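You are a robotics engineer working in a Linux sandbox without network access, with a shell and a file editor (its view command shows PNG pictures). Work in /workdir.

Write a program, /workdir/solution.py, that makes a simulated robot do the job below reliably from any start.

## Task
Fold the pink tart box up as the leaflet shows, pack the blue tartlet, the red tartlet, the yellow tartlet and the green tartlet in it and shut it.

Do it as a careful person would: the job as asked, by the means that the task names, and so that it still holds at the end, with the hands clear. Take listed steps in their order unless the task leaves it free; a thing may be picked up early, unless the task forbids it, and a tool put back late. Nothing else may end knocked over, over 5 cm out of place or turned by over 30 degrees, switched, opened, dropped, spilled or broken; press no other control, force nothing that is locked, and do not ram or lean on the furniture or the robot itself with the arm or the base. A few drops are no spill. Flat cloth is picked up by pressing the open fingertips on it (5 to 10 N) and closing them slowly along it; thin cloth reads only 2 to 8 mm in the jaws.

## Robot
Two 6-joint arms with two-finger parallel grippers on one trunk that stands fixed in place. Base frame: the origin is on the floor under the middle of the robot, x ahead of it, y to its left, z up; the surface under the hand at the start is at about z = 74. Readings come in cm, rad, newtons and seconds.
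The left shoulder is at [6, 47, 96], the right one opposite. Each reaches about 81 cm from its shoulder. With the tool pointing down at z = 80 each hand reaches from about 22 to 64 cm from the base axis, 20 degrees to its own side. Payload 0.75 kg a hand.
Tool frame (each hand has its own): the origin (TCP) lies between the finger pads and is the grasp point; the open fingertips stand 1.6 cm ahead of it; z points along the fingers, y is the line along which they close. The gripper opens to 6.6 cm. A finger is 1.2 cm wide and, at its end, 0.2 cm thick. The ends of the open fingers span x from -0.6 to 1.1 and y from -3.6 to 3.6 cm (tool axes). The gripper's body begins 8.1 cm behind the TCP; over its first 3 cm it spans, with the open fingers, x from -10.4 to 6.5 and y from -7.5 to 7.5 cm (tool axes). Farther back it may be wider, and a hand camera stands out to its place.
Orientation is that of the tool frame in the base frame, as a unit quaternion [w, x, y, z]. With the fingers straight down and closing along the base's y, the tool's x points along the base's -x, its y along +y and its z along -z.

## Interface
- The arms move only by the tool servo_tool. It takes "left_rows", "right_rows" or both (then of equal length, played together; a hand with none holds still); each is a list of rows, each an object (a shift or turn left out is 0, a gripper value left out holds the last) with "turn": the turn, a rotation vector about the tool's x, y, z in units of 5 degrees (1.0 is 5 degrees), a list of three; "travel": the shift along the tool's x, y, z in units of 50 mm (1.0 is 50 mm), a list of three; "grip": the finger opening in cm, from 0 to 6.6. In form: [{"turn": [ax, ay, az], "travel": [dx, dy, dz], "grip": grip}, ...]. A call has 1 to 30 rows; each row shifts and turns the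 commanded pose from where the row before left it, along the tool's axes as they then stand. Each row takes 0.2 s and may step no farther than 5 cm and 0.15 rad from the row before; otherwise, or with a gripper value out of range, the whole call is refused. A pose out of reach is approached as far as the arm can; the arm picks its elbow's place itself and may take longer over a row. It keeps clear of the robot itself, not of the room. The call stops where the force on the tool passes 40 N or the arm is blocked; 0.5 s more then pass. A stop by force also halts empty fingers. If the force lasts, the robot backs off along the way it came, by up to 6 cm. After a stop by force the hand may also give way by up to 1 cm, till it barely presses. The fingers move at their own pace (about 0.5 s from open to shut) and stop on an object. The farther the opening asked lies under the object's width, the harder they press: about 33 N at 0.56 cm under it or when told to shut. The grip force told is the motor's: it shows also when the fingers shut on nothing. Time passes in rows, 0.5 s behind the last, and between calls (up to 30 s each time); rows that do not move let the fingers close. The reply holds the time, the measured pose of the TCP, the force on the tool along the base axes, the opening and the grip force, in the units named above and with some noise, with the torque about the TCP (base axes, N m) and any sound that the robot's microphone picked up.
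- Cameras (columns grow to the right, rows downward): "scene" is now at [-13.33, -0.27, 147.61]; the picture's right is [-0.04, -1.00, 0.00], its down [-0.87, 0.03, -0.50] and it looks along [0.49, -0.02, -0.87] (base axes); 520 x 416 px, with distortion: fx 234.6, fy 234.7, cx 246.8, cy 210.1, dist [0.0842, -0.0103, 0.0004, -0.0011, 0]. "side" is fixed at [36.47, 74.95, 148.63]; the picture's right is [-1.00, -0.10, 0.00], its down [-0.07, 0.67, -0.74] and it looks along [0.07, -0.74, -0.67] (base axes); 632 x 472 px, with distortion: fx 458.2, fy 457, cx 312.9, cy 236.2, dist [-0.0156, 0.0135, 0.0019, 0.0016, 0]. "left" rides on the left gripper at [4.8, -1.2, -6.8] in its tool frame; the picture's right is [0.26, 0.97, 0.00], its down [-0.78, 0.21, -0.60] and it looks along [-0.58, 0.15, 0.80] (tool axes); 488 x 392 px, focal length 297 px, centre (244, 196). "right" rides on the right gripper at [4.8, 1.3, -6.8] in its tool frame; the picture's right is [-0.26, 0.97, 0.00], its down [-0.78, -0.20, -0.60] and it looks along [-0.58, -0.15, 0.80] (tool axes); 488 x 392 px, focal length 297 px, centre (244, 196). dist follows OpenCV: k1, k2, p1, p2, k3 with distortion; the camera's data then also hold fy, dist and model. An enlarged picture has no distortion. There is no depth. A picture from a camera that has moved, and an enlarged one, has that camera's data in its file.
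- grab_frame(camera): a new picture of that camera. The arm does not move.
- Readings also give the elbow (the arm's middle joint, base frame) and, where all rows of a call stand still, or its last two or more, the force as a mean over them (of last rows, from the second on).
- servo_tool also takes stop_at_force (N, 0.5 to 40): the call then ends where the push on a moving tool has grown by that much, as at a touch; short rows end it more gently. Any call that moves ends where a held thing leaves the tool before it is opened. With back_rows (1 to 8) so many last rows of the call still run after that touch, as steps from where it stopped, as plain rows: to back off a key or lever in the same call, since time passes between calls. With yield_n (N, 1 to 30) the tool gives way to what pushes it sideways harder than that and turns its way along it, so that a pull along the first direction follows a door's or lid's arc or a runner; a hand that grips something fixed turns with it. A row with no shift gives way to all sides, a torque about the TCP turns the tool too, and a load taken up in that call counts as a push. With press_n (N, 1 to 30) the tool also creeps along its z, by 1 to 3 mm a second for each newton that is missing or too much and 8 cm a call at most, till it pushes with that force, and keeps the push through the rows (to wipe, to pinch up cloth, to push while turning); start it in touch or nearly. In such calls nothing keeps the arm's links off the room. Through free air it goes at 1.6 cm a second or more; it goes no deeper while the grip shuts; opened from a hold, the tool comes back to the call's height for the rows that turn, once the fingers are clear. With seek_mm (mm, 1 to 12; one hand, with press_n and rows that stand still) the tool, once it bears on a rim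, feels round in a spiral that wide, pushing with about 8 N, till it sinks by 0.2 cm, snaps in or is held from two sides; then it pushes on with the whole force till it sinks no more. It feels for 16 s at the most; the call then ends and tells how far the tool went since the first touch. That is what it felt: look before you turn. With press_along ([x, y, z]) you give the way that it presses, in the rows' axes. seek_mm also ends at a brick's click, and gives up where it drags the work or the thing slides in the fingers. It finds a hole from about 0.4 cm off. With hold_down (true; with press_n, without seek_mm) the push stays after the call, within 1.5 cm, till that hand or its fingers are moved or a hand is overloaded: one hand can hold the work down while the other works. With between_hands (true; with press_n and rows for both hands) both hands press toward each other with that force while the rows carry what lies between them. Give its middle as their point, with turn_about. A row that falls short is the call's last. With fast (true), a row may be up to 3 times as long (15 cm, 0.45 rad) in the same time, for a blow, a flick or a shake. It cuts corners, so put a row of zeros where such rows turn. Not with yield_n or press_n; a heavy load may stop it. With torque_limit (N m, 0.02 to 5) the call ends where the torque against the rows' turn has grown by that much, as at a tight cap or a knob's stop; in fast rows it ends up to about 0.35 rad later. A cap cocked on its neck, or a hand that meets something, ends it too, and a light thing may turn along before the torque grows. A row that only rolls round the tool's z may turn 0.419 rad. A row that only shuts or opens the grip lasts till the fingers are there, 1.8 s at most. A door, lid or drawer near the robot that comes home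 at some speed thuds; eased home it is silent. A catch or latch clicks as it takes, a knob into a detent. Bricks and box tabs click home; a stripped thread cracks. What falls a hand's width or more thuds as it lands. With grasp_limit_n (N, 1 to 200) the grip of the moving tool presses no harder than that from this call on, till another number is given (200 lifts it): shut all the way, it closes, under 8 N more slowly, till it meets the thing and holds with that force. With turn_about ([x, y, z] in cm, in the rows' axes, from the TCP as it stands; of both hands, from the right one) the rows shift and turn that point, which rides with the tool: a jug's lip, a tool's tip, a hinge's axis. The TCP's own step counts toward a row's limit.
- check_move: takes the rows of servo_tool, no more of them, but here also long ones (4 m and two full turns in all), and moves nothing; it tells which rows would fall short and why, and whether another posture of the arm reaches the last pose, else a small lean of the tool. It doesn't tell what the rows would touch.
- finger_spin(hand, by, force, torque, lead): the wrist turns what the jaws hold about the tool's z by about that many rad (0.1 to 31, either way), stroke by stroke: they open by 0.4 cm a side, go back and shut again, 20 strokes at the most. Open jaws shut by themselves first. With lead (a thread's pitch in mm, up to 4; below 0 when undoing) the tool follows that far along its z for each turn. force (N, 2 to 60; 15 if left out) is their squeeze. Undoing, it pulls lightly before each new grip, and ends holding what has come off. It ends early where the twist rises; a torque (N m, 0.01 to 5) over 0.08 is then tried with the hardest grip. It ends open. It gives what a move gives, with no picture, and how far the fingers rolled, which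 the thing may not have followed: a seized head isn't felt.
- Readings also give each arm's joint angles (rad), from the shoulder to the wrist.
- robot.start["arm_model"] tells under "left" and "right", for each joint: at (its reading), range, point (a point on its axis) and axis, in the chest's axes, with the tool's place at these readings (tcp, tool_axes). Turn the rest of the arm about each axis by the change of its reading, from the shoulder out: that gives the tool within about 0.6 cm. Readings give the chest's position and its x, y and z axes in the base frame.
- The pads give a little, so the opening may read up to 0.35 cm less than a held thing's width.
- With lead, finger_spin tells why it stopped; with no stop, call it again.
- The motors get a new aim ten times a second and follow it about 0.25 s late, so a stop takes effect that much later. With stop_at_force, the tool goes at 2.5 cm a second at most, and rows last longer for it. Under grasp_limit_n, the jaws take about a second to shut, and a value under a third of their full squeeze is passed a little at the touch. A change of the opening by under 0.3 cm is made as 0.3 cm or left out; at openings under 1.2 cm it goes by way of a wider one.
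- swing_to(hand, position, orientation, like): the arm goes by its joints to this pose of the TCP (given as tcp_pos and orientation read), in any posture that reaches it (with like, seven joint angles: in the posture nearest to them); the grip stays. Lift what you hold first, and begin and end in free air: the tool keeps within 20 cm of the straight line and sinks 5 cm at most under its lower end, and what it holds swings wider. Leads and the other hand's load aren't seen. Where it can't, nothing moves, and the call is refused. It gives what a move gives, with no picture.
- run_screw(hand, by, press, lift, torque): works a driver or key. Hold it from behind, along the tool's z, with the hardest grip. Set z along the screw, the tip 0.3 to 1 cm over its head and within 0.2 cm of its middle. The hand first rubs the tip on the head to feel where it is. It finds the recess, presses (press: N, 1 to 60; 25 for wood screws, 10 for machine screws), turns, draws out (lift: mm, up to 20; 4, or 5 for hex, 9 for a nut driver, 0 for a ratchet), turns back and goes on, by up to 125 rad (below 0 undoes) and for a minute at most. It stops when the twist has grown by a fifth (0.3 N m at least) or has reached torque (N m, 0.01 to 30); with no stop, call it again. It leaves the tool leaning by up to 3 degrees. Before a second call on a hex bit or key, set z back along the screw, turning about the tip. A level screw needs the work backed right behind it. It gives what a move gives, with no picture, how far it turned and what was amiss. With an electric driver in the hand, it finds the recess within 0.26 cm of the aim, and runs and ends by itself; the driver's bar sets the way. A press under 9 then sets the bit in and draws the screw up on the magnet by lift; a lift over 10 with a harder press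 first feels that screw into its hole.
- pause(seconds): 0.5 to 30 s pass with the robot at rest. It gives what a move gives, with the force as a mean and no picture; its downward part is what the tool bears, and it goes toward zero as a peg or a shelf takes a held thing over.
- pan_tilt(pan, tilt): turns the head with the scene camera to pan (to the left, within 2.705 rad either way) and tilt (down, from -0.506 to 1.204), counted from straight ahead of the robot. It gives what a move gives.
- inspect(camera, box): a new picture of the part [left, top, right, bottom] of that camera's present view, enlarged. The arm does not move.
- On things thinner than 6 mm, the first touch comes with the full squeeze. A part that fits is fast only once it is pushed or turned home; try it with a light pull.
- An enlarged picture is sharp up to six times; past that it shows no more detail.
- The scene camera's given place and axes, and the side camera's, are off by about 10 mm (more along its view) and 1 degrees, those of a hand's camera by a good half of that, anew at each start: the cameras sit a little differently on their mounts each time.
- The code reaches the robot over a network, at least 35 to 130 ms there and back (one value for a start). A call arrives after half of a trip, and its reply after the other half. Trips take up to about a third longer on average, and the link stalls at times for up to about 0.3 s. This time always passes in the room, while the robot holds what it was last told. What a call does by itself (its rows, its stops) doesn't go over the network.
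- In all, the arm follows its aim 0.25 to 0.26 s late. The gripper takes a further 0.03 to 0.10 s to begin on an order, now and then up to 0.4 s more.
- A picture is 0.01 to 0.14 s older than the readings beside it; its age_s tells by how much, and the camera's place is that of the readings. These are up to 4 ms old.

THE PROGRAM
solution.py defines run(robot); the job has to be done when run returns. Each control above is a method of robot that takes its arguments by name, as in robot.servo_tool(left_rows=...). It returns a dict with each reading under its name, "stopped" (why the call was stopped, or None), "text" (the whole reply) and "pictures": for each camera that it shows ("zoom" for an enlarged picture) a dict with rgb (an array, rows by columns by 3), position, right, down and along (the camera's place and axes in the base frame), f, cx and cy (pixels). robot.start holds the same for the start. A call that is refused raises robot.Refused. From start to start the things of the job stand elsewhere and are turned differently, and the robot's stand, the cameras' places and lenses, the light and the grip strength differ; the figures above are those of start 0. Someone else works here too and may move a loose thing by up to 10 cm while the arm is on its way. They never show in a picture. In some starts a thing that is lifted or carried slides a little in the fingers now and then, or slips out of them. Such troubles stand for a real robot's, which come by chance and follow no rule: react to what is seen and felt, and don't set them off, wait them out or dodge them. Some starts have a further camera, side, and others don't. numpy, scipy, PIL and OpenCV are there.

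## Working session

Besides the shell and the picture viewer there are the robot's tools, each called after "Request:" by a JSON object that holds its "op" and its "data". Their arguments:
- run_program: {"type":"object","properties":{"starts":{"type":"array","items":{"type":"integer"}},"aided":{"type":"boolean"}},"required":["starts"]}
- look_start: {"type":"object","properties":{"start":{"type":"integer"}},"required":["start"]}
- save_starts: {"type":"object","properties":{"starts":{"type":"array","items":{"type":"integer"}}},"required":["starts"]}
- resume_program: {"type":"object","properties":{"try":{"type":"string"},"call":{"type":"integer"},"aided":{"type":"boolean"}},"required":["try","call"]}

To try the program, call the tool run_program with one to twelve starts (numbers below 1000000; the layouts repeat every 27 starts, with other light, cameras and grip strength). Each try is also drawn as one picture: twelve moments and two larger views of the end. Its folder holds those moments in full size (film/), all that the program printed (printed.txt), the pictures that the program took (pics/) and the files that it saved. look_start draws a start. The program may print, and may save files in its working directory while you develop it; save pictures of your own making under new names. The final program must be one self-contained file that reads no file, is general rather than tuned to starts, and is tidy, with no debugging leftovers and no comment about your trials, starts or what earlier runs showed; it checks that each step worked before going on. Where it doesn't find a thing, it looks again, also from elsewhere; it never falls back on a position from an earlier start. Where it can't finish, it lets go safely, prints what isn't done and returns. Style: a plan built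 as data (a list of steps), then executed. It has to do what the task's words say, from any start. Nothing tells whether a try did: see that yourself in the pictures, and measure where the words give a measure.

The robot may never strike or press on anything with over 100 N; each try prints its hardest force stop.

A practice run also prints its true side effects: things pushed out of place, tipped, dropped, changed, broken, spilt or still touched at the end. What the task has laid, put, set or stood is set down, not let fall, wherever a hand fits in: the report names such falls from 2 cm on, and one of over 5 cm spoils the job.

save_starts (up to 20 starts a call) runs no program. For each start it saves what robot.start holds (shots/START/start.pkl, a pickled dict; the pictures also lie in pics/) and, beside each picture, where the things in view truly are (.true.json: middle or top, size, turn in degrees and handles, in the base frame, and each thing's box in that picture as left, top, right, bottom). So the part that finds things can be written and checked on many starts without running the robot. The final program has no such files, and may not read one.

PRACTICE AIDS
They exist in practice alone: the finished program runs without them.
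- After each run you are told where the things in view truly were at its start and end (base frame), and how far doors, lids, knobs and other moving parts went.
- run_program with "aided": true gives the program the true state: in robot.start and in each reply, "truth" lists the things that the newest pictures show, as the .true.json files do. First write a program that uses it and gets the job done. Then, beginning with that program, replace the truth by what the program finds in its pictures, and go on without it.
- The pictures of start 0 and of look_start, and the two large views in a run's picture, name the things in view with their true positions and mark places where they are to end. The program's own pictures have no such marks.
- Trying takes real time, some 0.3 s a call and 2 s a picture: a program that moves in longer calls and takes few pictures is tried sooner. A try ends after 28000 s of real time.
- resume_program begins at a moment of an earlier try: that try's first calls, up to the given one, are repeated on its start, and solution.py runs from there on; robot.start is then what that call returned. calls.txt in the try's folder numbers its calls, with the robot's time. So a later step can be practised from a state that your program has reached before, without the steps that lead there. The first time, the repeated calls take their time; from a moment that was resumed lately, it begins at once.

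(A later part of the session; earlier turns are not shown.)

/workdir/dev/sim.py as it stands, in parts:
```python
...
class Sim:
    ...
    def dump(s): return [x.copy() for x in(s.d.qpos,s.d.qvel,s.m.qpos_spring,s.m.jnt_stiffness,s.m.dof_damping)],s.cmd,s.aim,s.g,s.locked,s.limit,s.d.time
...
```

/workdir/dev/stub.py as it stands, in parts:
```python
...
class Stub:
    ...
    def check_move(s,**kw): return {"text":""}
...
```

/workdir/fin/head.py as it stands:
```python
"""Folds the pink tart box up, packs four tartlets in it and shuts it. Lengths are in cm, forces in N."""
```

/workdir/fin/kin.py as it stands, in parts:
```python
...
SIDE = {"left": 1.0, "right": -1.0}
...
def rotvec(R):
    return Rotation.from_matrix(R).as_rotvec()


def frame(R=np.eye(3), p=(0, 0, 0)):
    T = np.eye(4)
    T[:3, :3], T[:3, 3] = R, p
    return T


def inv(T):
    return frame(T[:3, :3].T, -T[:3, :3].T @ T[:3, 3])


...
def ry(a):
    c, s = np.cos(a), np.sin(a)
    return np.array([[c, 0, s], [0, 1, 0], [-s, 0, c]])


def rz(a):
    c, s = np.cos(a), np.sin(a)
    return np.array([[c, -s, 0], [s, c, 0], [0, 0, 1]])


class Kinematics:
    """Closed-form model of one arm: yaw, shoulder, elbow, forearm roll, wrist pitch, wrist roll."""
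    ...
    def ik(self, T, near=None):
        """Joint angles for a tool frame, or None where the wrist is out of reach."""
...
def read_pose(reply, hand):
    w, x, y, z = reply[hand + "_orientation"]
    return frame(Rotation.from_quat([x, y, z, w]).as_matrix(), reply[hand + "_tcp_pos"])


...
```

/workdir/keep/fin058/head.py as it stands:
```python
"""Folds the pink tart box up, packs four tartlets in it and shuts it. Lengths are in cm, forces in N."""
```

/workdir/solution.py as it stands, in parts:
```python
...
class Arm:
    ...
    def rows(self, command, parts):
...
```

```bash
cd /workdir; cat dev/trace.py; cat dev/t.sh; tail -40 runs/058_start7/log.txt | cut -c1-260; ls runs | tail -20
```

```text
import pickle,os,sys,glob,time,traceback
np.set_printoptions(precision=2,suppress=True,linewidth=250)
LOCAL='LOCAL' in os.environ
def log(*a):
    for n in('log.txt','trace.txt'):
        with open(n,'a') as f: print(*a,file=f)
def trace(*a):
    with open('trace.txt','a') as f: print(*a,file=f)
def short(n): return {'lid':'lid','flap':'flap','front wall':'frw'}.get(n) or ''.join(w[0] for w in n.split())
KNOWN=('stops so far','time_s','left_','right_','chest','head pan','left joints allow','right joints allow')
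class Spy:
    def __init__(s,robot): s._r=robot; s.start=robot.start; s.Refused=robot.Refused; s.n=0; s.th={}; s.t=0; s.fresh={}
    def __getattr__(s,name):
        def f(**kw):
            s.n+=1
            try: r=getattr(s._r,name)(**kw)
            except s.Refused as e: log('   #%d REFUSED'%s.n,str(e)[:200]); raise
            odd=[l for l in r.get('text','').split('\n') if l and not l.startswith(KNOWN)]
            if odd and name not in('inspect','grab_frame'): log('   #%d'%s.n,name,str(odd)[:260])
            s.fresh={t['name'].replace('pink tart box ','').replace('pink tart ',''):t for t in r.get('truth',[])}; s.th.update(s.fresh); s.t=r.get('time_s',s.t)
            return r
        return f
def true_angles(b,th):
    far,near=('right','left') if b.box is None or b.sense>0 else('left','right')
    return {k.replace(far,'far').replace(near,'near').replace('lid wing','wing').replace('lid flap','flap'):t['now'] for k,t in th.items() if 'now' in t}
def true_place(th): t=th['box']; return np.r_[t['centre'][:2],np.radians(t['yaw'])]
def changes(b):
    s=b.rig.robot; now={short(k):round(v) for k,v in true_angles(b,s.fresh).items()}; x=s.fresh.get('box')
    if x: now['box']='%.1f,%.1f,%.0f'%(*x['centre'][:2],x['yaw'])+(' t%d'%x['tilt'] if x['tilt'] else '')
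    for k,t in s.fresh.items():
        if k.endswith('tartlet') and 'centre' in t: now[k[:3]]='%.1f,%.1f,%.1f'%tuple(t['centre'])+(' t%d'%t['tilt'] if t.get('tilt',0)>3 else '')
    old=s.__dict__.setdefault('old',{}); out=' '.join('%s=%s'%kv for kv in now.items() if kv[1]!=old.get(kv[0],0)); old.update(now); return out
def callers(): return '<'.join('%s:%d'%(f.name,f.lineno) for f in traceback.extract_stack()[::-1] if f.name not in('run','play','w_play','w_wait','callers','note','w_look','wait','w_init'))[:34]
BENCH=[]
def note(hands):
    b=BENCH[0]; s=''
    for h in hands if b.box else ():
        a=b.arm[h]; I=inv(b.B); p=apply(I@a.pose(),[0,0,TIP]); e=p-apply(I@a.goal(),[0,0,TIP])
        s+=' %s %.1f,%.1f,%.1f e%.1f,%.1f,%.1f g%.2f P%.0f F%.0f'%(h[0].upper(),*p,*e,a.width,np.linalg.norm(a.push),np.linalg.norm(a.force))
    trace('#%d'%b.rig.robot.n,callers(),s,'|',changes(b),'| '+b.rig.robot._r.contacts() if LOCAL else '')
_play,_wait,_look,_choose,_adjust,_plan,_sight,_find=Rig.play,Rig.wait,Bench.look,Bench.choose,Calibration.adjust,plan_carry,sight_tartlet,find_tartlets
def w_play(rig,paths,*a,**o):
    try: _play(rig,paths,*a,**o)
    finally: note(paths)
def w_wait(rig,s): _wait(rig,s); note(())
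def w_look(b,*unsure):
    s=b.rig.robot
    if LOCAL: s.pause(seconds=.1); b.box=Box(*true_place(s.th),{k:v*(abs(v)>2) for k,v in true_angles(b,s.th).items()}); return
    t=time.process_time(); p=_look(b,*unsure); v=fit_box(p,b.box,{},.02,(3,))[1].sum(1); tr=true_angles(b,s.fresh); d=''
    if 'box' in s.fresh: e=b.box.place-true_place(s.fresh); d='err %.2f,%.2f,%.1f'%(*e[:2],np.degrees(wrap(e[2])))
    wrong=' '.join('%s=%.0f(%.0f)'%(short(k),b.box.angle[k],a) for k,a in tr.items() if abs(a-b.box.angle[k])>4)
    trace('#%d look %.1f,%.1f,%.1f v%d/%d %s %s %s %.1fs'%(s.n,*b.box.place[:2],np.degrees(b.box.place[2]),*v,d,' '.join('%s=%.0f'%(short(k),b.box.angle[k]) for g in unsure for k in g),wrong and 'WRONG '+wrong,time.process_time()-t))
    return p
def w_choose(b,hand,path,options,*a):
    try: how=_choose(b,hand,path,options,*a)
    except Failed: log('   no room',[b.leeway(hand,path(o)).round(1) for o in options[:3]]); raise
    l=b.leeway(hand,path(how)); (log if l.min()<.2 else trace)('   choose',how,l.round(1)); return how
def w_adjust(c):
    box=_adjust(c); e=c.errors(c.x)[:-len(c.x)]*2; trace('   adjust',len(c.views),'rms %.2f'%np.sqrt((e**2).mean()),np.degrees(c.rig.arm['left'].offset),np.degrees(c.rig.arm['right'].offset),c.x[24:30]); return box
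def w_plan(b,colour,targets):
    t=time.process_time(); p=_plan(b,colour,targets); log('   plan',colour,b.tartlets[colour][:2],p and '%.2f %s %d %d %d %s'%(*p[:5],p.target[:2]),'%.0fs'%(time.process_time()-t)); return p
def true_tartlet(b,c): return np.r_[b.rig.robot.th[c+' tartlet']['centre'][:2],TABLE]
def w_sight(b,hand,colour,near,within):
    if LOCAL: return np.r_[true_tartlet(b,colour)[:2],near[2]]
    f=_sight(b,hand,colour,near,within); trace('   sight',f,'moved',(f-near)[:2]); return f
def w_find(b):
    if LOCAL: b.park(*SIDE); b.look(); b.tartlets={c:true_tartlet(b,c) for c in GLAZE}; return
    p=_find(b); trace('   tartlets',{c[0]:(v[:2]-(true_tartlet(b,c)[:2] if c+' tartlet' in b.rig.robot.th else 0)) for c,v in b.tartlets.items()}); return p
Rig.play,Rig.wait,Bench.look,Bench.choose,Calibration.adjust,plan_carry,sight_tartlet,find_tartlets=w_play,w_wait,w_look,w_choose,w_adjust,w_plan,w_sight,w_find
_post,_turn=fit_posture,turning
def w_post(p,c,foot):
    t=time.process_time(); f=_post(p,c,foot); log('   posture',c,'%.2f'%f[0],*f[1:],'%.0fs'%(time.process_time()-t),str(BENCH[0].rig.robot.th.get(c+' tartlet'))[:200]); return f
fit_posture=w_post
_init=Failed.__init__
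def w_init(e,*a): _init(e,*a); log('   FAILED',*a,'@',callers())
Failed.__init__=w_init
if LOCAL:
    def bare_spots(p): return [np.array([x,y,TABLE]) for x in range(35,60,2) for y in range(-47,48,2)]
    def local_start(b):
        p=dict(b.rig.scene); p['frame']=camera_frame(p); tints(p); b.leaflet=find_leaflet(p); b.park(*SIDE); b.look()
    PLAN[0]=Step('start',local_start); PLAN[1]=PLAN[4]=Step('skip',lambda b:None)
def inject(name):
    f=globals()[name]
    def once(*a,**k): globals()[name]=f; raise Failed('injected')
    globals()[name]=once
if 'INJECT' in os.environ: inject(os.environ['INJECT'])
class Pk(pickle.Pickler):
    def persistent_id(s,o):
        if isinstance(o,Spy): return 'robot'
        if isinstance(o,type) and o.__name__ in globals() and globals()[o.__name__] is o and o.__module__ not in('builtins','functools','itertools') and not o.__module__.startswith(('numpy','scipy')): return o.__name__
def unpickle(spy,path): return type('U',(pickle.Unpickler,),dict(persistent_load=lambda s,i:spy if i=='robot' else globals()[i]))(open(path,'rb')).load()
def key(r): return np.r_[r['time_s']/100,r['left_joint angles'],r['right_joint angles'],r['left_wrist_force'],r['right_wrist_force']]
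FIRST,LAST=int(os.environ.get('FROM',0)),int(os.environ.get('TO',STOP))
def run(robot):
    spy=Spy(robot); first=0
    if LOCAL and FIRST: first,spy.n,spy.start,b,x=unpickle(spy,'s%02d.pkl'%FIRST); robot.load(x)
    elif robot.start['time_s']>.5:
        k=key(robot.start); d,path=min((np.abs(np.load(p)-k)[:15].max(),p) for p in glob.glob(open('/workdir/dev/resume').read().strip() or '/workdir/runs/*/s[0-9]*.npy'))
        first,spy.n,spy.start,b,_=unpickle(spy,path.replace('.npy','.pkl')); log('resumed',path,d)
        if d>.01:
            BENCH[:]=[b]; b.holding=None; exec(open('/workdir/dev/hook').read(),globals(),dict(b=b))
            for h,a in b.arm.items(): b.rig.regain(h); a.restart(); a.grip=a.width
            b.park(*SIDE); PLAN[first].check(b)
    else: b=Bench(spy)
    b.__dict__.update({k:v for k,v in Bench(spy).__dict__.items() if k not in b.__dict__}); BENCH[:]=[b]
    for i,step in list(enumerate(PLAN))[first:LAST+1]:
        r=spy.pause(seconds=.5); np.save('s%02d.npy'%i,key(r)); Pk(open('s%02d.pkl'%i,'wb')).dump((i,spy.n,spy.start,b,robot.dump() if LOCAL else None)); n=spy.n; tries=[]
        def action(b,step=step):
            if tries: log('   again',' '.join('%s=%.0f'%(short(k),v) for k,v in b.box.angle.items() if v) if b.box else '')
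            tries.append(1); step.action(b)
        try: trouble=carry_out(b,step._replace(action=action))
        except Exception: log(traceback.format_exc()[-700:]); return
        names=[k for k in HINGES if k in step.name or 'lock' in step.name and 'wall' in k or 'shut' in step.name and k in('lid','flap','far wing','near wing')]; tr=true_angles(b,spy.th)
        log('%d #%d t%.0f %s'%(i,n,spy.t,step.name[-18:]),'x%d'%len(tries) if len(tries)>1 else '',*['%s=%.0f(%.0f)'%(short(k),b.box.angle[k],tr.get(k,-99)) for k in names],'%.1f,%.1f,%.0f'%(*b.box.place[:2],np.degrees(b.box.place[2])) if b.box else '',trouble or '')
        if LOCAL: robot.shot(step.name,half=30,at=(0,5,3))
        if trouble: b.let_go(); return
t () 
{ 
    awk -v a=$2 -v b=$3 '{if(match($0,/^ *#[0-9]+/)){n=substr($1,2)+0} if(n>=a&&n<=b)print}' runs/$1/trace.txt | sed -E 's/<[a-z_<>:0-9]* +/ /' | cut -c1-${4:-170}
}
1 #7 t49 calibrate the arms  32.1,-4.9,168 
   plan blue [28.   22.25] 0.87 left 0 0 0 [35. 33.] 1s
   plan red [56. 16.] 0.81 left 10 0 0 [49. 31.] 1s
2 #32 t114 ets out of the way  32.1,-4.9,168 
3 #86 t176 y the blank square  40.2,3.9,177 
4 #116 t214  at the work place  40.2,4.1,177 
5 #139 t279 ld up the far side  fs=95(94) 39.7,4.4,180 
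6 #177 t334 d up the near side  ns=92(92) 40.0,4.3,179 
7 #203 t372  the far front ear  ffe=93(92) 40.0,4.2,179 
8 #221 t408 the near front ear  nfe=94(92) 40.0,4.2,179 
9 #238 t471 n the far back ear  fbe=92(92) 39.5,3.8,179 
10 #265 t509  the near back ear  nbe=90(91) 39.5,3.8,179 
11 #283 t588  up the front wall  frw=47(47) 39.3,4.0,179 
   #335 servo_tool ['heard: click, click']
12 #313 t662  and lock its tabs  frw=91(90) wt=86(84) iw=94(95) bw=0(-0) 39.4,4.7,178 
13 #347 t756 rease the far wing  fw=97(97) 40.0,1.9,175 
14 #393 t845 ease the near wing  nw=95(94) 39.7,2.4,178 
15 #431 t905 crease the flap  flap=61(59) 39.6,2.4,179 
   plan blue [33.75 32.75] 1.20 left 10 40 0 [42.21 -1.25] 1s
16 #459 t956 k the blue tartlet  39.3,3.1,178 
   plan red [47.75 30.75] 1.18 left 10 0 -80 [35.9  -1.04] 1s
17 #492 t995 ck the red tartlet  39.3,3.2,178 
   plan yellow [ 52.25 -34.5 ] 1.14 right 20 10 0 [42.44  5.08] 0s
18 #521 t1034 the yellow tartlet  39.3,3.1,178 
   plan green [ 28.75 -51.  ] 0.78 right 20 60 70 [35.91  5.27] 0s
   #555 servo_tool ["right hand out of reach, approached as far as the arm can: row 3 (row 3: the arm would meet the robot's body; short by 1.4 cm and 0.0 rad)"]
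   FAILED a move was cut short: out of reach, approached as far as the arm can: row 3 (row 3: the arm would meet the robot's body; short by 1.4 cm and 0.0 rad) @ hover:971<take_tartlet:1606<carry_
   again frw=91 wt=84 iw=96 flap=60 fs=92 ns=90 ffe=93 fbe=91 nfe=93 nbe=90 fw=97 nw=94
   plan green [ 28.75 -51.  ] 0.78 right 20 60 70 [35.91  5.28] 0s
   #568 servo_tool ["right hand out of reach, approached as far as the arm can: row 3 (row 3: the arm would meet the robot's body; short by 1.7 cm and 0.0 rad)"]
   FAILED a move was cut short: out of reach, approached as far as the arm can: row 3 (row 3: the arm would meet the robot's body; short by 1.7 cm and 0.0 rad) @ hover:971<take_tartlet:1606<carry_
   again frw=91 wt=84 iw=96 flap=60 fs=92 ns=90 ffe=93 fbe=91 nfe=93 nbe=90 fw=97 nw=94
   plan green [ 28.75 -51.  ] 0.78 right 20 60 70 [35.91  5.27] 0s
   #581 servo_tool ["right hand out of reach, approached as far as the arm can: row 3 (row 3: the arm would meet the robot's body; short by 1.8 cm and 0.0 rad)"]
   FAILED a move was cut short: out of reach, approached as far as the arm can: row 3 (row 3: the arm would meet the robot's body; short by 1.8 cm and 0.0 rad) @ hover:971<take_tartlet:1606<carry_
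   again frw=91 wt=84 iw=96 flap=60 fs=92 ns=90 ffe=93 fbe=91 nfe=93 nbe=90 fw=97 nw=94
   plan green [ 28.75 -51.  ] 0.78 right 20 60 70 [35.91  5.28] 0s
   #594 servo_tool ["right hand out of reach, approached as far as the arm can: row 3 (row 3: the arm would meet the robot's body; short by 1.8 cm and 0.0 rad)"]
   FAILED a move was cut short: out of reach, approached as far as the arm can: row 3 (row 3: the arm would meet the robot's body; short by 1.8 cm and 0.0 rad) @ hover:971<take_tartlet:1606<carry_
19 #551 t1092  the green tartlet x4 39.3,3.2,178 a move was cut short: out of reach, approached as far as the arm can: row 3 (row 3: the arm would meet the robot's body; short by 1.8 cm and 0.0 rad)
055_start17
055_start18
055_start2
055_start20
055_start6
055_start7
056_start7
057_start11
058_start0
058_start19
058_start21
058_start22
058_start23
058_start24
058_start25
058_start26
058_start28
058_start39
058_start47
058_start7
```

```bash
cd /workdir; grep -h -E "robot's body|meet the robot" runs/0[45]*/log.txt runs/0[45]*/calls.txt runs/0[45]*/printed.txt 2>/dev/null | cut -c1-300 | head -30; ls runs/058_start7
```

```text
   #576 servo_tool ["left hand out of reach, approached as far as the arm can: row 1 (row 1: the arm would meet the robot's body; short by 1.0 cm and 0.017 rad)"]
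   FAILED a move was cut short: out of reach, approached as far as the arm can: row 1 (row 1: the arm would meet the robot's body; short by 1.0 cm and 0.017 rad) @ settle:717<hover:973<pry:1111<crea
   #579 servo_tool ["left hand out of reach, approached as far as the arm can: row 1 (row 1: the arm would meet the robot's body; short by 0.5 cm and 0.017 rad)"]
   #584 servo_tool ["left hand out of reach, approached as far as the arm can: row 1 (row 1: the arm would meet the robot's body; short by 0.5 cm and 0.017 rad)"]
   #589 servo_tool ["left hand out of reach, approached as far as the arm can: row 1 (row 1: the arm would meet the robot's body; short by 0.5 cm and 0.017 rad)"]
   FAILED a move was cut short: out of reach, approached as far as the arm can: row 1 (row 1: the arm would meet the robot's body; short by 0.5 cm and 0.017 rad) @ open_by:959<let_go:966<carry_out:1
   #555 servo_tool ["right hand out of reach, approached as far as the arm can: row 3 (row 3: the arm would meet the robot's body; short by 1.4 cm and 0.0 rad)"]
   FAILED a move was cut short: out of reach, approached as far as the arm can: row 3 (row 3: the arm would meet the robot's body; short by 1.4 cm and 0.0 rad) @ hover:971<take_tartlet:1606<carry_
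   #568 servo_tool ["right hand out of reach, approached as far as the arm can: row 3 (row 3: the arm would meet the robot's body; short by 1.7 cm and 0.0 rad)"]
   FAILED a move was cut short: out of reach, approached as far as the arm can: row 3 (row 3: the arm would meet the robot's body; short by 1.7 cm and 0.0 rad) @ hover:971<take_tartlet:1606<carry_
   #581 servo_tool ["right hand out of reach, approached as far as the arm can: row 3 (row 3: the arm would meet the robot's body; short by 1.8 cm and 0.0 rad)"]
   FAILED a move was cut short: out of reach, approached as far as the arm can: row 3 (row 3: the arm would meet the robot's body; short by 1.8 cm and 0.0 rad) @ hover:971<take_tartlet:1606<carry_
   #594 servo_tool ["right hand out of reach, approached as far as the arm can: row 3 (row 3: the arm would meet the robot's body; short by 1.8 cm and 0.0 rad)"]
   FAILED a move was cut short: out of reach, approached as far as the arm can: row 3 (row 3: the arm would meet the robot's body; short by 1.8 cm and 0.0 rad) @ hover:971<take_tartlet:1606<carry_
19 #551 t1092  the green tartlet x4 39.3,3.2,178 a move was cut short: out of reach, approached as far as the arm can: row 3 (row 3: the arm would meet the robot's body; short by 1.8 cm and 0.0 rad)
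calls.txt
film
film.png
log.txt
pics
printed.txt
s00.npy
s00.pkl
s01.npy
s01.pkl
s02.npy
s02.pkl
s03.npy
s03.pkl
s04.npy
s04.pkl
s05.npy
s05.pkl
s06.npy
s06.pkl
s07.npy
s07.pkl
s08.npy
s08.pkl
s09.npy
s09.pkl
s10.npy
s10.pkl
s11.npy
s11.pkl
s12.npy
s12.pkl
s13.npy
s13.pkl
s14.npy
s14.pkl
s15.npy
s15.pkl
s16.npy
s16.pkl
s17.npy
s17.pkl
s18.npy
s18.pkl
s19.npy
s19.pkl
solution.py
trace.txt
```

```bash
cd /workdir; . dev/t.sh; t 058_start7 551 566 200; grep -n "#57[0-9]\|#58[0-9]" runs/058_start47/trace.txt | cut -c1-200 | head -30; sed -n '553,556p' runs/058_start7/calls.txt | cut -c1-300; ls dev; grep -n "check_move" -r dev/*.py | head
```

```text
#553 look 39.3,3.2,178.0 v227/2 err -0.22,-0.05,0.0   0.2s
   tartlets {'b': array([-0.7,  0.1]), 'r': array([-0.35,  0.  ]), 'y': array([-0.5,  0. ]), 'g': array([-0.15,  0.6 ])}
   plan green [ 28.75 -51.  ] 0.78 right 20 60 70 [35.91  5.27] 0s
#554 travel:944 R -12.3,57.1,10.6 e0.0,-0.7,0.1 g6.42 P0 F4 |  
   #555 servo_tool ["right hand out of reach, approached as far as the arm can: row 3 (row 3: the arm would meet the robot's body; short by 1.4 cm and 0.0 rad)"]
   FAILED a move was cut short: out of reach, approached as far as the arm can: row 3 (row 3: the arm would meet the robot's body; short by 1.4 cm and 0.0 rad) @ hover:971<take_tartlet:1606<carry_
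#557 hover:971 R -12.5,57.2,6.7 e0.0,0.0,0.0 g6.42 P0 F2 |  
#558 open_by:959 L -8.5,-38.4,22.9 e-0.2,-0.1,0.4 g6.34 P0 F1 R -12.5,57.2,6.6 e-0.0,0.1,-0.0 g6.42 P0 F4 |  
#559 ease_off:962 L -8.5,-38.4,23.4 e-0.2,-0.1,0.3 g6.34 P0 F3 R -12.0,57.7,7.5 e0.2,0.3,0.3 g6.42 P0 F6 |  
#560 open_by:959 L -8.5,-38.4,23.4 e-0.2,-0.1,0.3 g6.34 P0 F3 R -12.0,57.7,7.5 e0.2,0.3,0.3 g6.42 P0 F7 |  
#561 rise:930 R -12.0,57.8,12.9 e0.2,0.4,0.3 g6.42 P0 F6 |  
#562 travel:944 R -5.4,45.1,22.9 e0.1,0.0,0.5 g6.42 P0 F5 |  
#564 look 39.3,3.2,178.0 v228/1 err -0.23,-0.04,0.0   0.2s
   tartlets {'b': array([-0.7,  0.1]), 'r': array([-0.35,  0.  ]), 'y': array([-0.5,  0. ]), 'g': array([-0.15,  0.6 ])}
   again frw=91 wt=84 iw=96 flap=60 fs=92 ns=90 ffe=93 fbe=91 nfe=93 nbe=90 fw=97 nw=94
#566 look 39.3,3.2,178.0 v226/3 err -0.23,-0.04,0.0   0.2s
   tartlets {'b': array([-0.7,  0.1]), 'r': array([-0.35,  0.  ]), 'y': array([-0.5,  0. ]), 'g': array([-0.15,  0.6 ])}
   plan green [ 28.75 -51.  ] 0.78 right 20 60 70 [35.91  5.28] 0s
568:#570 look 39.9,-2.2,364.1 v142/7 err 0.15,-0.05,0.1  WRONG ns=94(90) 0.2s
569:#571 slide:1056<hold:1084<carry_out:185  R -4.1,16.3,1.1 e-0.7,-0.0,0.6 g0.00 P14 F18 | box=38.4,-1.7,6 
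570:#572 look 38.5,-1.8,365.6 v135/6 err 0.13,-0.11,-0.4  WRONG ns=96(90) 0.2s
572:#573 travel:944<hover:970<pry:1111<crea  L -9.8,23.3,11.0 e0.1,0.1,0.4 g6.13 P0 F5 | box=38.4,-1.8,6 
573:#574 hover:971<pry:1111<crease:1160<act  L -9.9,23.1,1.8 e-0.1,0.0,0.4 g6.13 P0 F6 |  
574:#575 settle:717<hover:973<pry:1111<crea  L -10.0,23.0,1.3 e-0.2,-0.1,-0.0 g6.13 P0 F5 |  
575:   #576 servo_tool ["left hand out of reach, approached as far as the arm can: row 1 (row 1: the arm would meet the robot's body; short by 1.0 cm and 0.017 rad)"]
576:   #578 REFUSED it found no way there; nothing moved
578:#578 settle:717<hover:973<pry:1111<crea  L -10.1,23.0,1.3 e0.0,0.0,0.0 g6.13 P0 F3 |  
579:   #579 servo_tool ["left hand out of reach, approached as far as the arm can: row 1 (row 1: the arm would meet the robot's body; short by 0.5 cm and 0.017 rad)"]
580:   #581 REFUSED it found no way there; nothing moved
581:   #584 servo_tool ["left hand out of reach, approached as far as the arm can: row 1 (row 1: the arm would meet the robot's body; short by 0.5 cm and 0.017 rad)"]
582:   #586 REFUSED it found no way there; nothing moved
583:   #589 servo_tool ["left hand out of reach, approached as far as the arm can: row 1 (row 1: the arm would meet the robot's body; short by 0.5 cm and 0.017 rad)"]
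553 1036.5 s inspect
554 1039.1 s servo_tool
555 1040.3 s servo_tool
556 1041.4 s pause
blank.py
build.sh
calib.py
dbg.py
dry.py
e1.py
e10.py
e2.py
e3.py
e3b.py
e4.py
e5.py
e6.py
e7.py
e8.py
e9.py
fit0.py
hook
ids.py
kin.py
last.sh
logs.sh
look.py
mk.sh
mkids.py
moves.py
old_shut.txt
peek.py
prystat.py
raw.py
resume
rig.py
scanset.py
sheet.py
sim.py
slackfit.py
stub.py
t.sh
t_pry.py
t_sync.py
tart.py
trace.py
dev/e3.py:11:        print('probe',x,y,robot._r.check_move(right_rows=rowsto(R.command,Ts))['text'][:260].replace('\n','|'))
dev/stub.py:37:    def check_move(s,**kw): return {"text":""}
```

View /workdir/runs/058_start7/film.png

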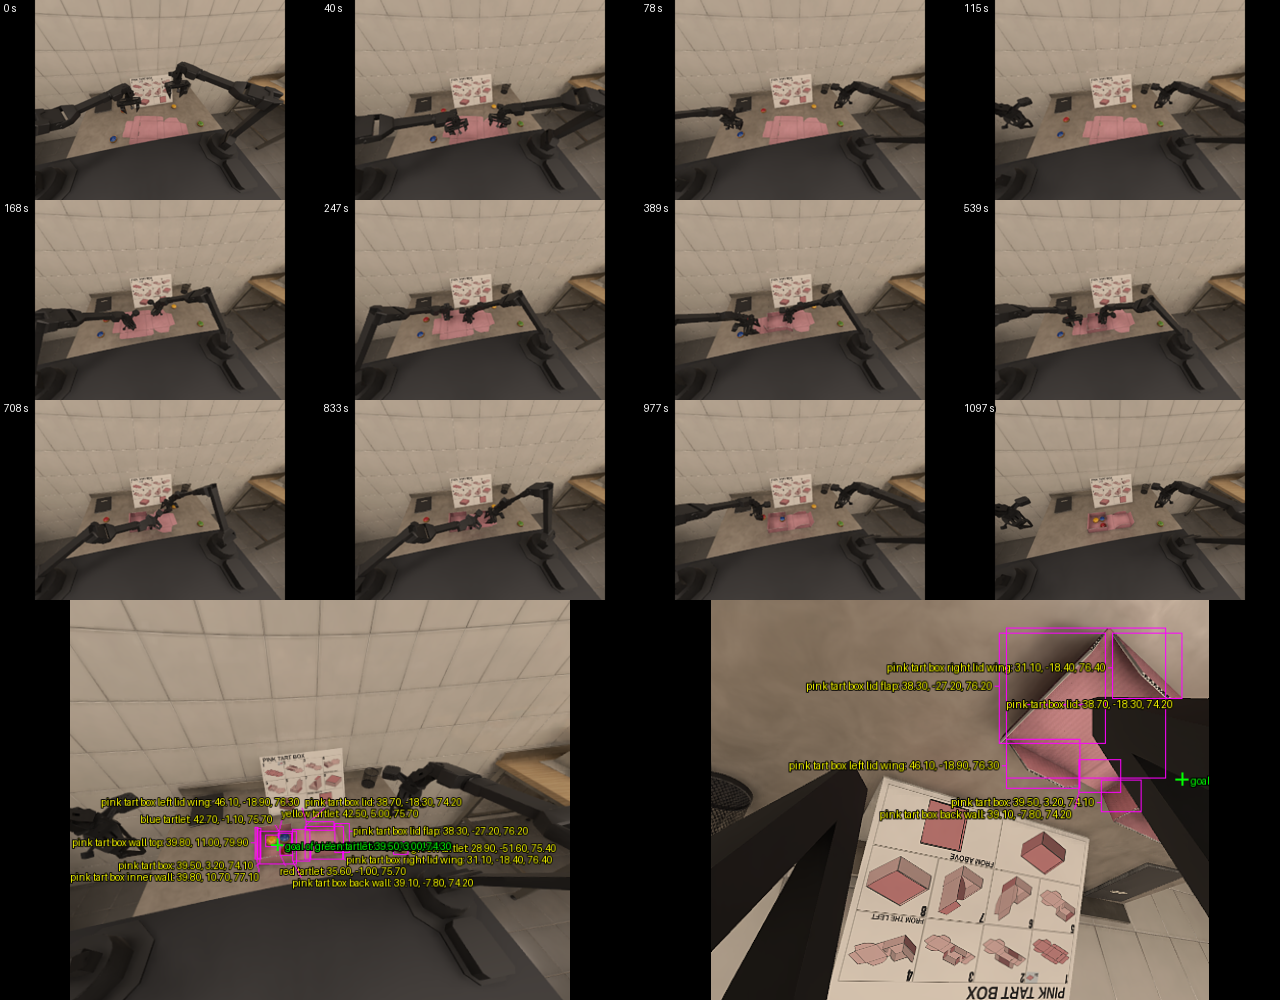

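```bash
cd /workdir; cp solution.py /tmp/solution_traced058.py; cat > dev/probe_body.py <<'EOF'
import pickle
def run(robot):
    rng=np.random.default_rng(1); out=[]
    for k in range(420):
        hand='right' if k%3 else 'left'; s=SIDE[hand]; kin=Kinematics(hand)
        cur=read_pose(robot.start,hand)
        while True:
            y=s*rng.uniform(-8,62); z=rng.uniform(75.5,84) if k%4 else rng.uniform(84,100)
            way=np.array([28,y,0])-kin.shoulder
            R=rz(np.arctan2(way[1],way[0])+np.radians(rng.uniform(-160,160)))@ry(np.radians(180-rng.uniform(-30,45)))@rz(np.radians(rng.choice([0,0,90,-90])))
            A=frame(R,[44,y,z]); qs=[kin.ik(frame(R,[x,y,z])) for x in (44,36,28,22)]
            if all(q is not None and np.all(q>kin.LOW+[.05,.05,.2,.1,1.95,.1]) and np.all(q<kin.HIGH-.1) for q in qs) and np.ptp(qs,axis=0).max()<2: break
        poses=[frame(R,[44,y,96]),A,frame(R,[12,y,z])]; rows=[]; T=cur
        for P in poses:
            st=inv(T)@P; T=P; rows.append({'travel':(st[:3,3]/5).tolist(),'turn':(np.degrees(rotvec(st[:3,:3]))/5).tolist()})
        try: text=robot.check_move(**{hand+'_rows':rows})['text']
        except robot.Refused as e: text='REFUSED '+str(e)
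        out.append((hand,R,y,z,text))
        if k<3: print(text[:400])
    pickle.dump(out,open('probe.pkl','wb'))
EOF
cat fin/head.py fin/kin.py dev/probe_body.py > solution.py; python3 -m py_compile solution.py
```

```text
(no output)
```

Request:
{"op": "run_program", "data": {"starts": [7]}}

```text
start 7: the program ran to its end; ended at 38 s after 420 calls; force stops 0; side effects: none; picture: runs/059_start7/film.png
truly, at the start (base frame, cm): pink tart box middle [32.3, -4.8, 74.1], turned 168.0 degrees; blue tartlet middle [28.4, 22.9, 75.4], turned -155.0 degrees; pink tart box inside top [32.2, -5.0, 74.3], turned 168.0 degrees; red tartlet middle [56.6, 16.4, 75.4], turned 98.0 degrees; yellow tartlet middle [52.8, -35.3, 75.4], turned -115.0 degrees; green tartlet middle [28.9, -51.6, 75.4], turned -130.0 degrees; pink tart box front wall middle [34.5, 6.0, 74.1], turned to -0.0 degrees (shut 90.0, open 0.0); pink tart box wall top middle [35.2, 9.1, 74.1], turned to -0.0 degrees (shut 90.0, open 0.0); pink tart box inner wall middle [35.8, 12.2, 74.1], turned to -0.0 degrees (shut 90.0, open 0.0); pink tart box left front ear middle [45.2, 3.5, 74.1], turned to -0.0 degrees (shut 90.0, open 0.0); pink tart box right front ear middle [23.7, 8.0, 74.1], turned to -0.0 degrees (shut 90.0, open 0.0); pink tart box left side middle [43.1, -7.0, 74.1], turned to -0.0 degrees (shut 90.0, open 0.0); pink tart box right side middle [21.5, -2.5, 74.1], turned to -0.0 degrees (shut 90.0, open 0.0); pink tart box back wall middle [30.0, -15.6, 74.1], turned to -0.0 degrees (shut 90.0, open 0.0); pink tart box left back ear middle [40.8, -17.6, 74.1], turned to 0.0 degrees (shut 90.0, open 0.0); pink tart box right back ear middle [19.3, -13.1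, 74.1], turned to 0.0 degrees (shut 90.0, open 0.0)
truly, at the end (base frame, cm): pink tart box middle [32.3, -4.8, 74.1], turned 168.0 degrees; blue tartlet middle [28.4, 22.9, 75.4], turned -155.0 degrees; pink tart box inside top [32.2, -5.0, 74.3], turned 168.0 degrees; red tartlet middle [56.6, 16.4, 75.4], turned 98.0 degrees; yellow tartlet middle [52.8, -35.3, 75.4], turned -115.0 degrees; green tartlet middle [28.9, -51.6, 75.4], turned -130.0 degrees; pink tart box front wall middle [34.5, 6.0, 74.1], turned to -0.0 degrees (shut 90.0, open 0.0); pink tart box wall top middle [35.2, 9.1, 74.1], turned to -0.0 degrees (shut 90.0, open 0.0); pink tart box inner wall middle [35.8, 12.2, 74.1], turned to -0.0 degrees (shut 90.0, open 0.0); pink tart box left front ear middle [45.2, 3.5, 74.1], turned to -0.0 degrees (shut 90.0, open 0.0); pink tart box right front ear middle [23.7, 8.0, 74.1], turned to -0.0 degrees (shut 90.0, open 0.0); pink tart box left side middle [43.1, -7.0, 74.1], turned to -0.0 degrees (shut 90.0, open 0.0); pink tart box right side middle [21.5, -2.5, 74.1], turned to -0.0 degrees (shut 90.0, open 0.0); pink tart box back wall middle [30.0, -15.6, 74.1], turned to -0.0 degrees (shut 90.0, open 0.0); pink tart box left back ear middle [40.8, -17.6, 74.1], turned to 0.0 degrees (shut 90.0, open 0.0); pink tart box right back ear middle [19.3, -13.1, 74.1], turned to 0.0 degrees (shut 90.0, open 0.0)
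truly, parts that move: pink tart box front wall turns from 90 (shut) to 0 (open) degrees: -0 at the start, -0 to -0 on the way, -0 at the end; pink tart box wall top turns from 90 (shut) to 0 (open) degrees: -0 at the start, -0 to -0 on the way, -0 at the end; pink tart box inner wall turns from 90 (shut) to 0 (open) degrees: -0 at the start, -0 to -0 on the way, -0 at the end; pink tart box left front ear turns from 90 (shut) to 0 (open) degrees: -0 at the start, -0 to -0 on the way, -0 at the end; pink tart box right front ear turns from 90 (shut) to 0 (open) degrees: -0 at the start, -0 to -0 on the way, -0 at the end; pink tart box left side turns from 90 (shut) to 0 (open) degrees: -0 at the start, -0 to -0 on the way, -0 at the end; pink tart box right side turns from 90 (shut) to 0 (open) degrees: -0 at the start, -0 to -0 on the way, -0 at the end; pink tart box back wall turns from 90 (shut) to 0 (open) degrees: -0 at the start, -0 to -0 on the way, -0 at the end
every row is in reach
right hand would fall short: row 3 (row 3: the arm would meet the robot's body; short by 8.4 cm and 0.0 rad; no clear posture reaches the last pose from here)
right hand would fall short: row 3 (row 3: the arm would meet the robot's body; short by 10.0 cm and 0.0 rad; no clear posture reaches the last pose from here)
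```

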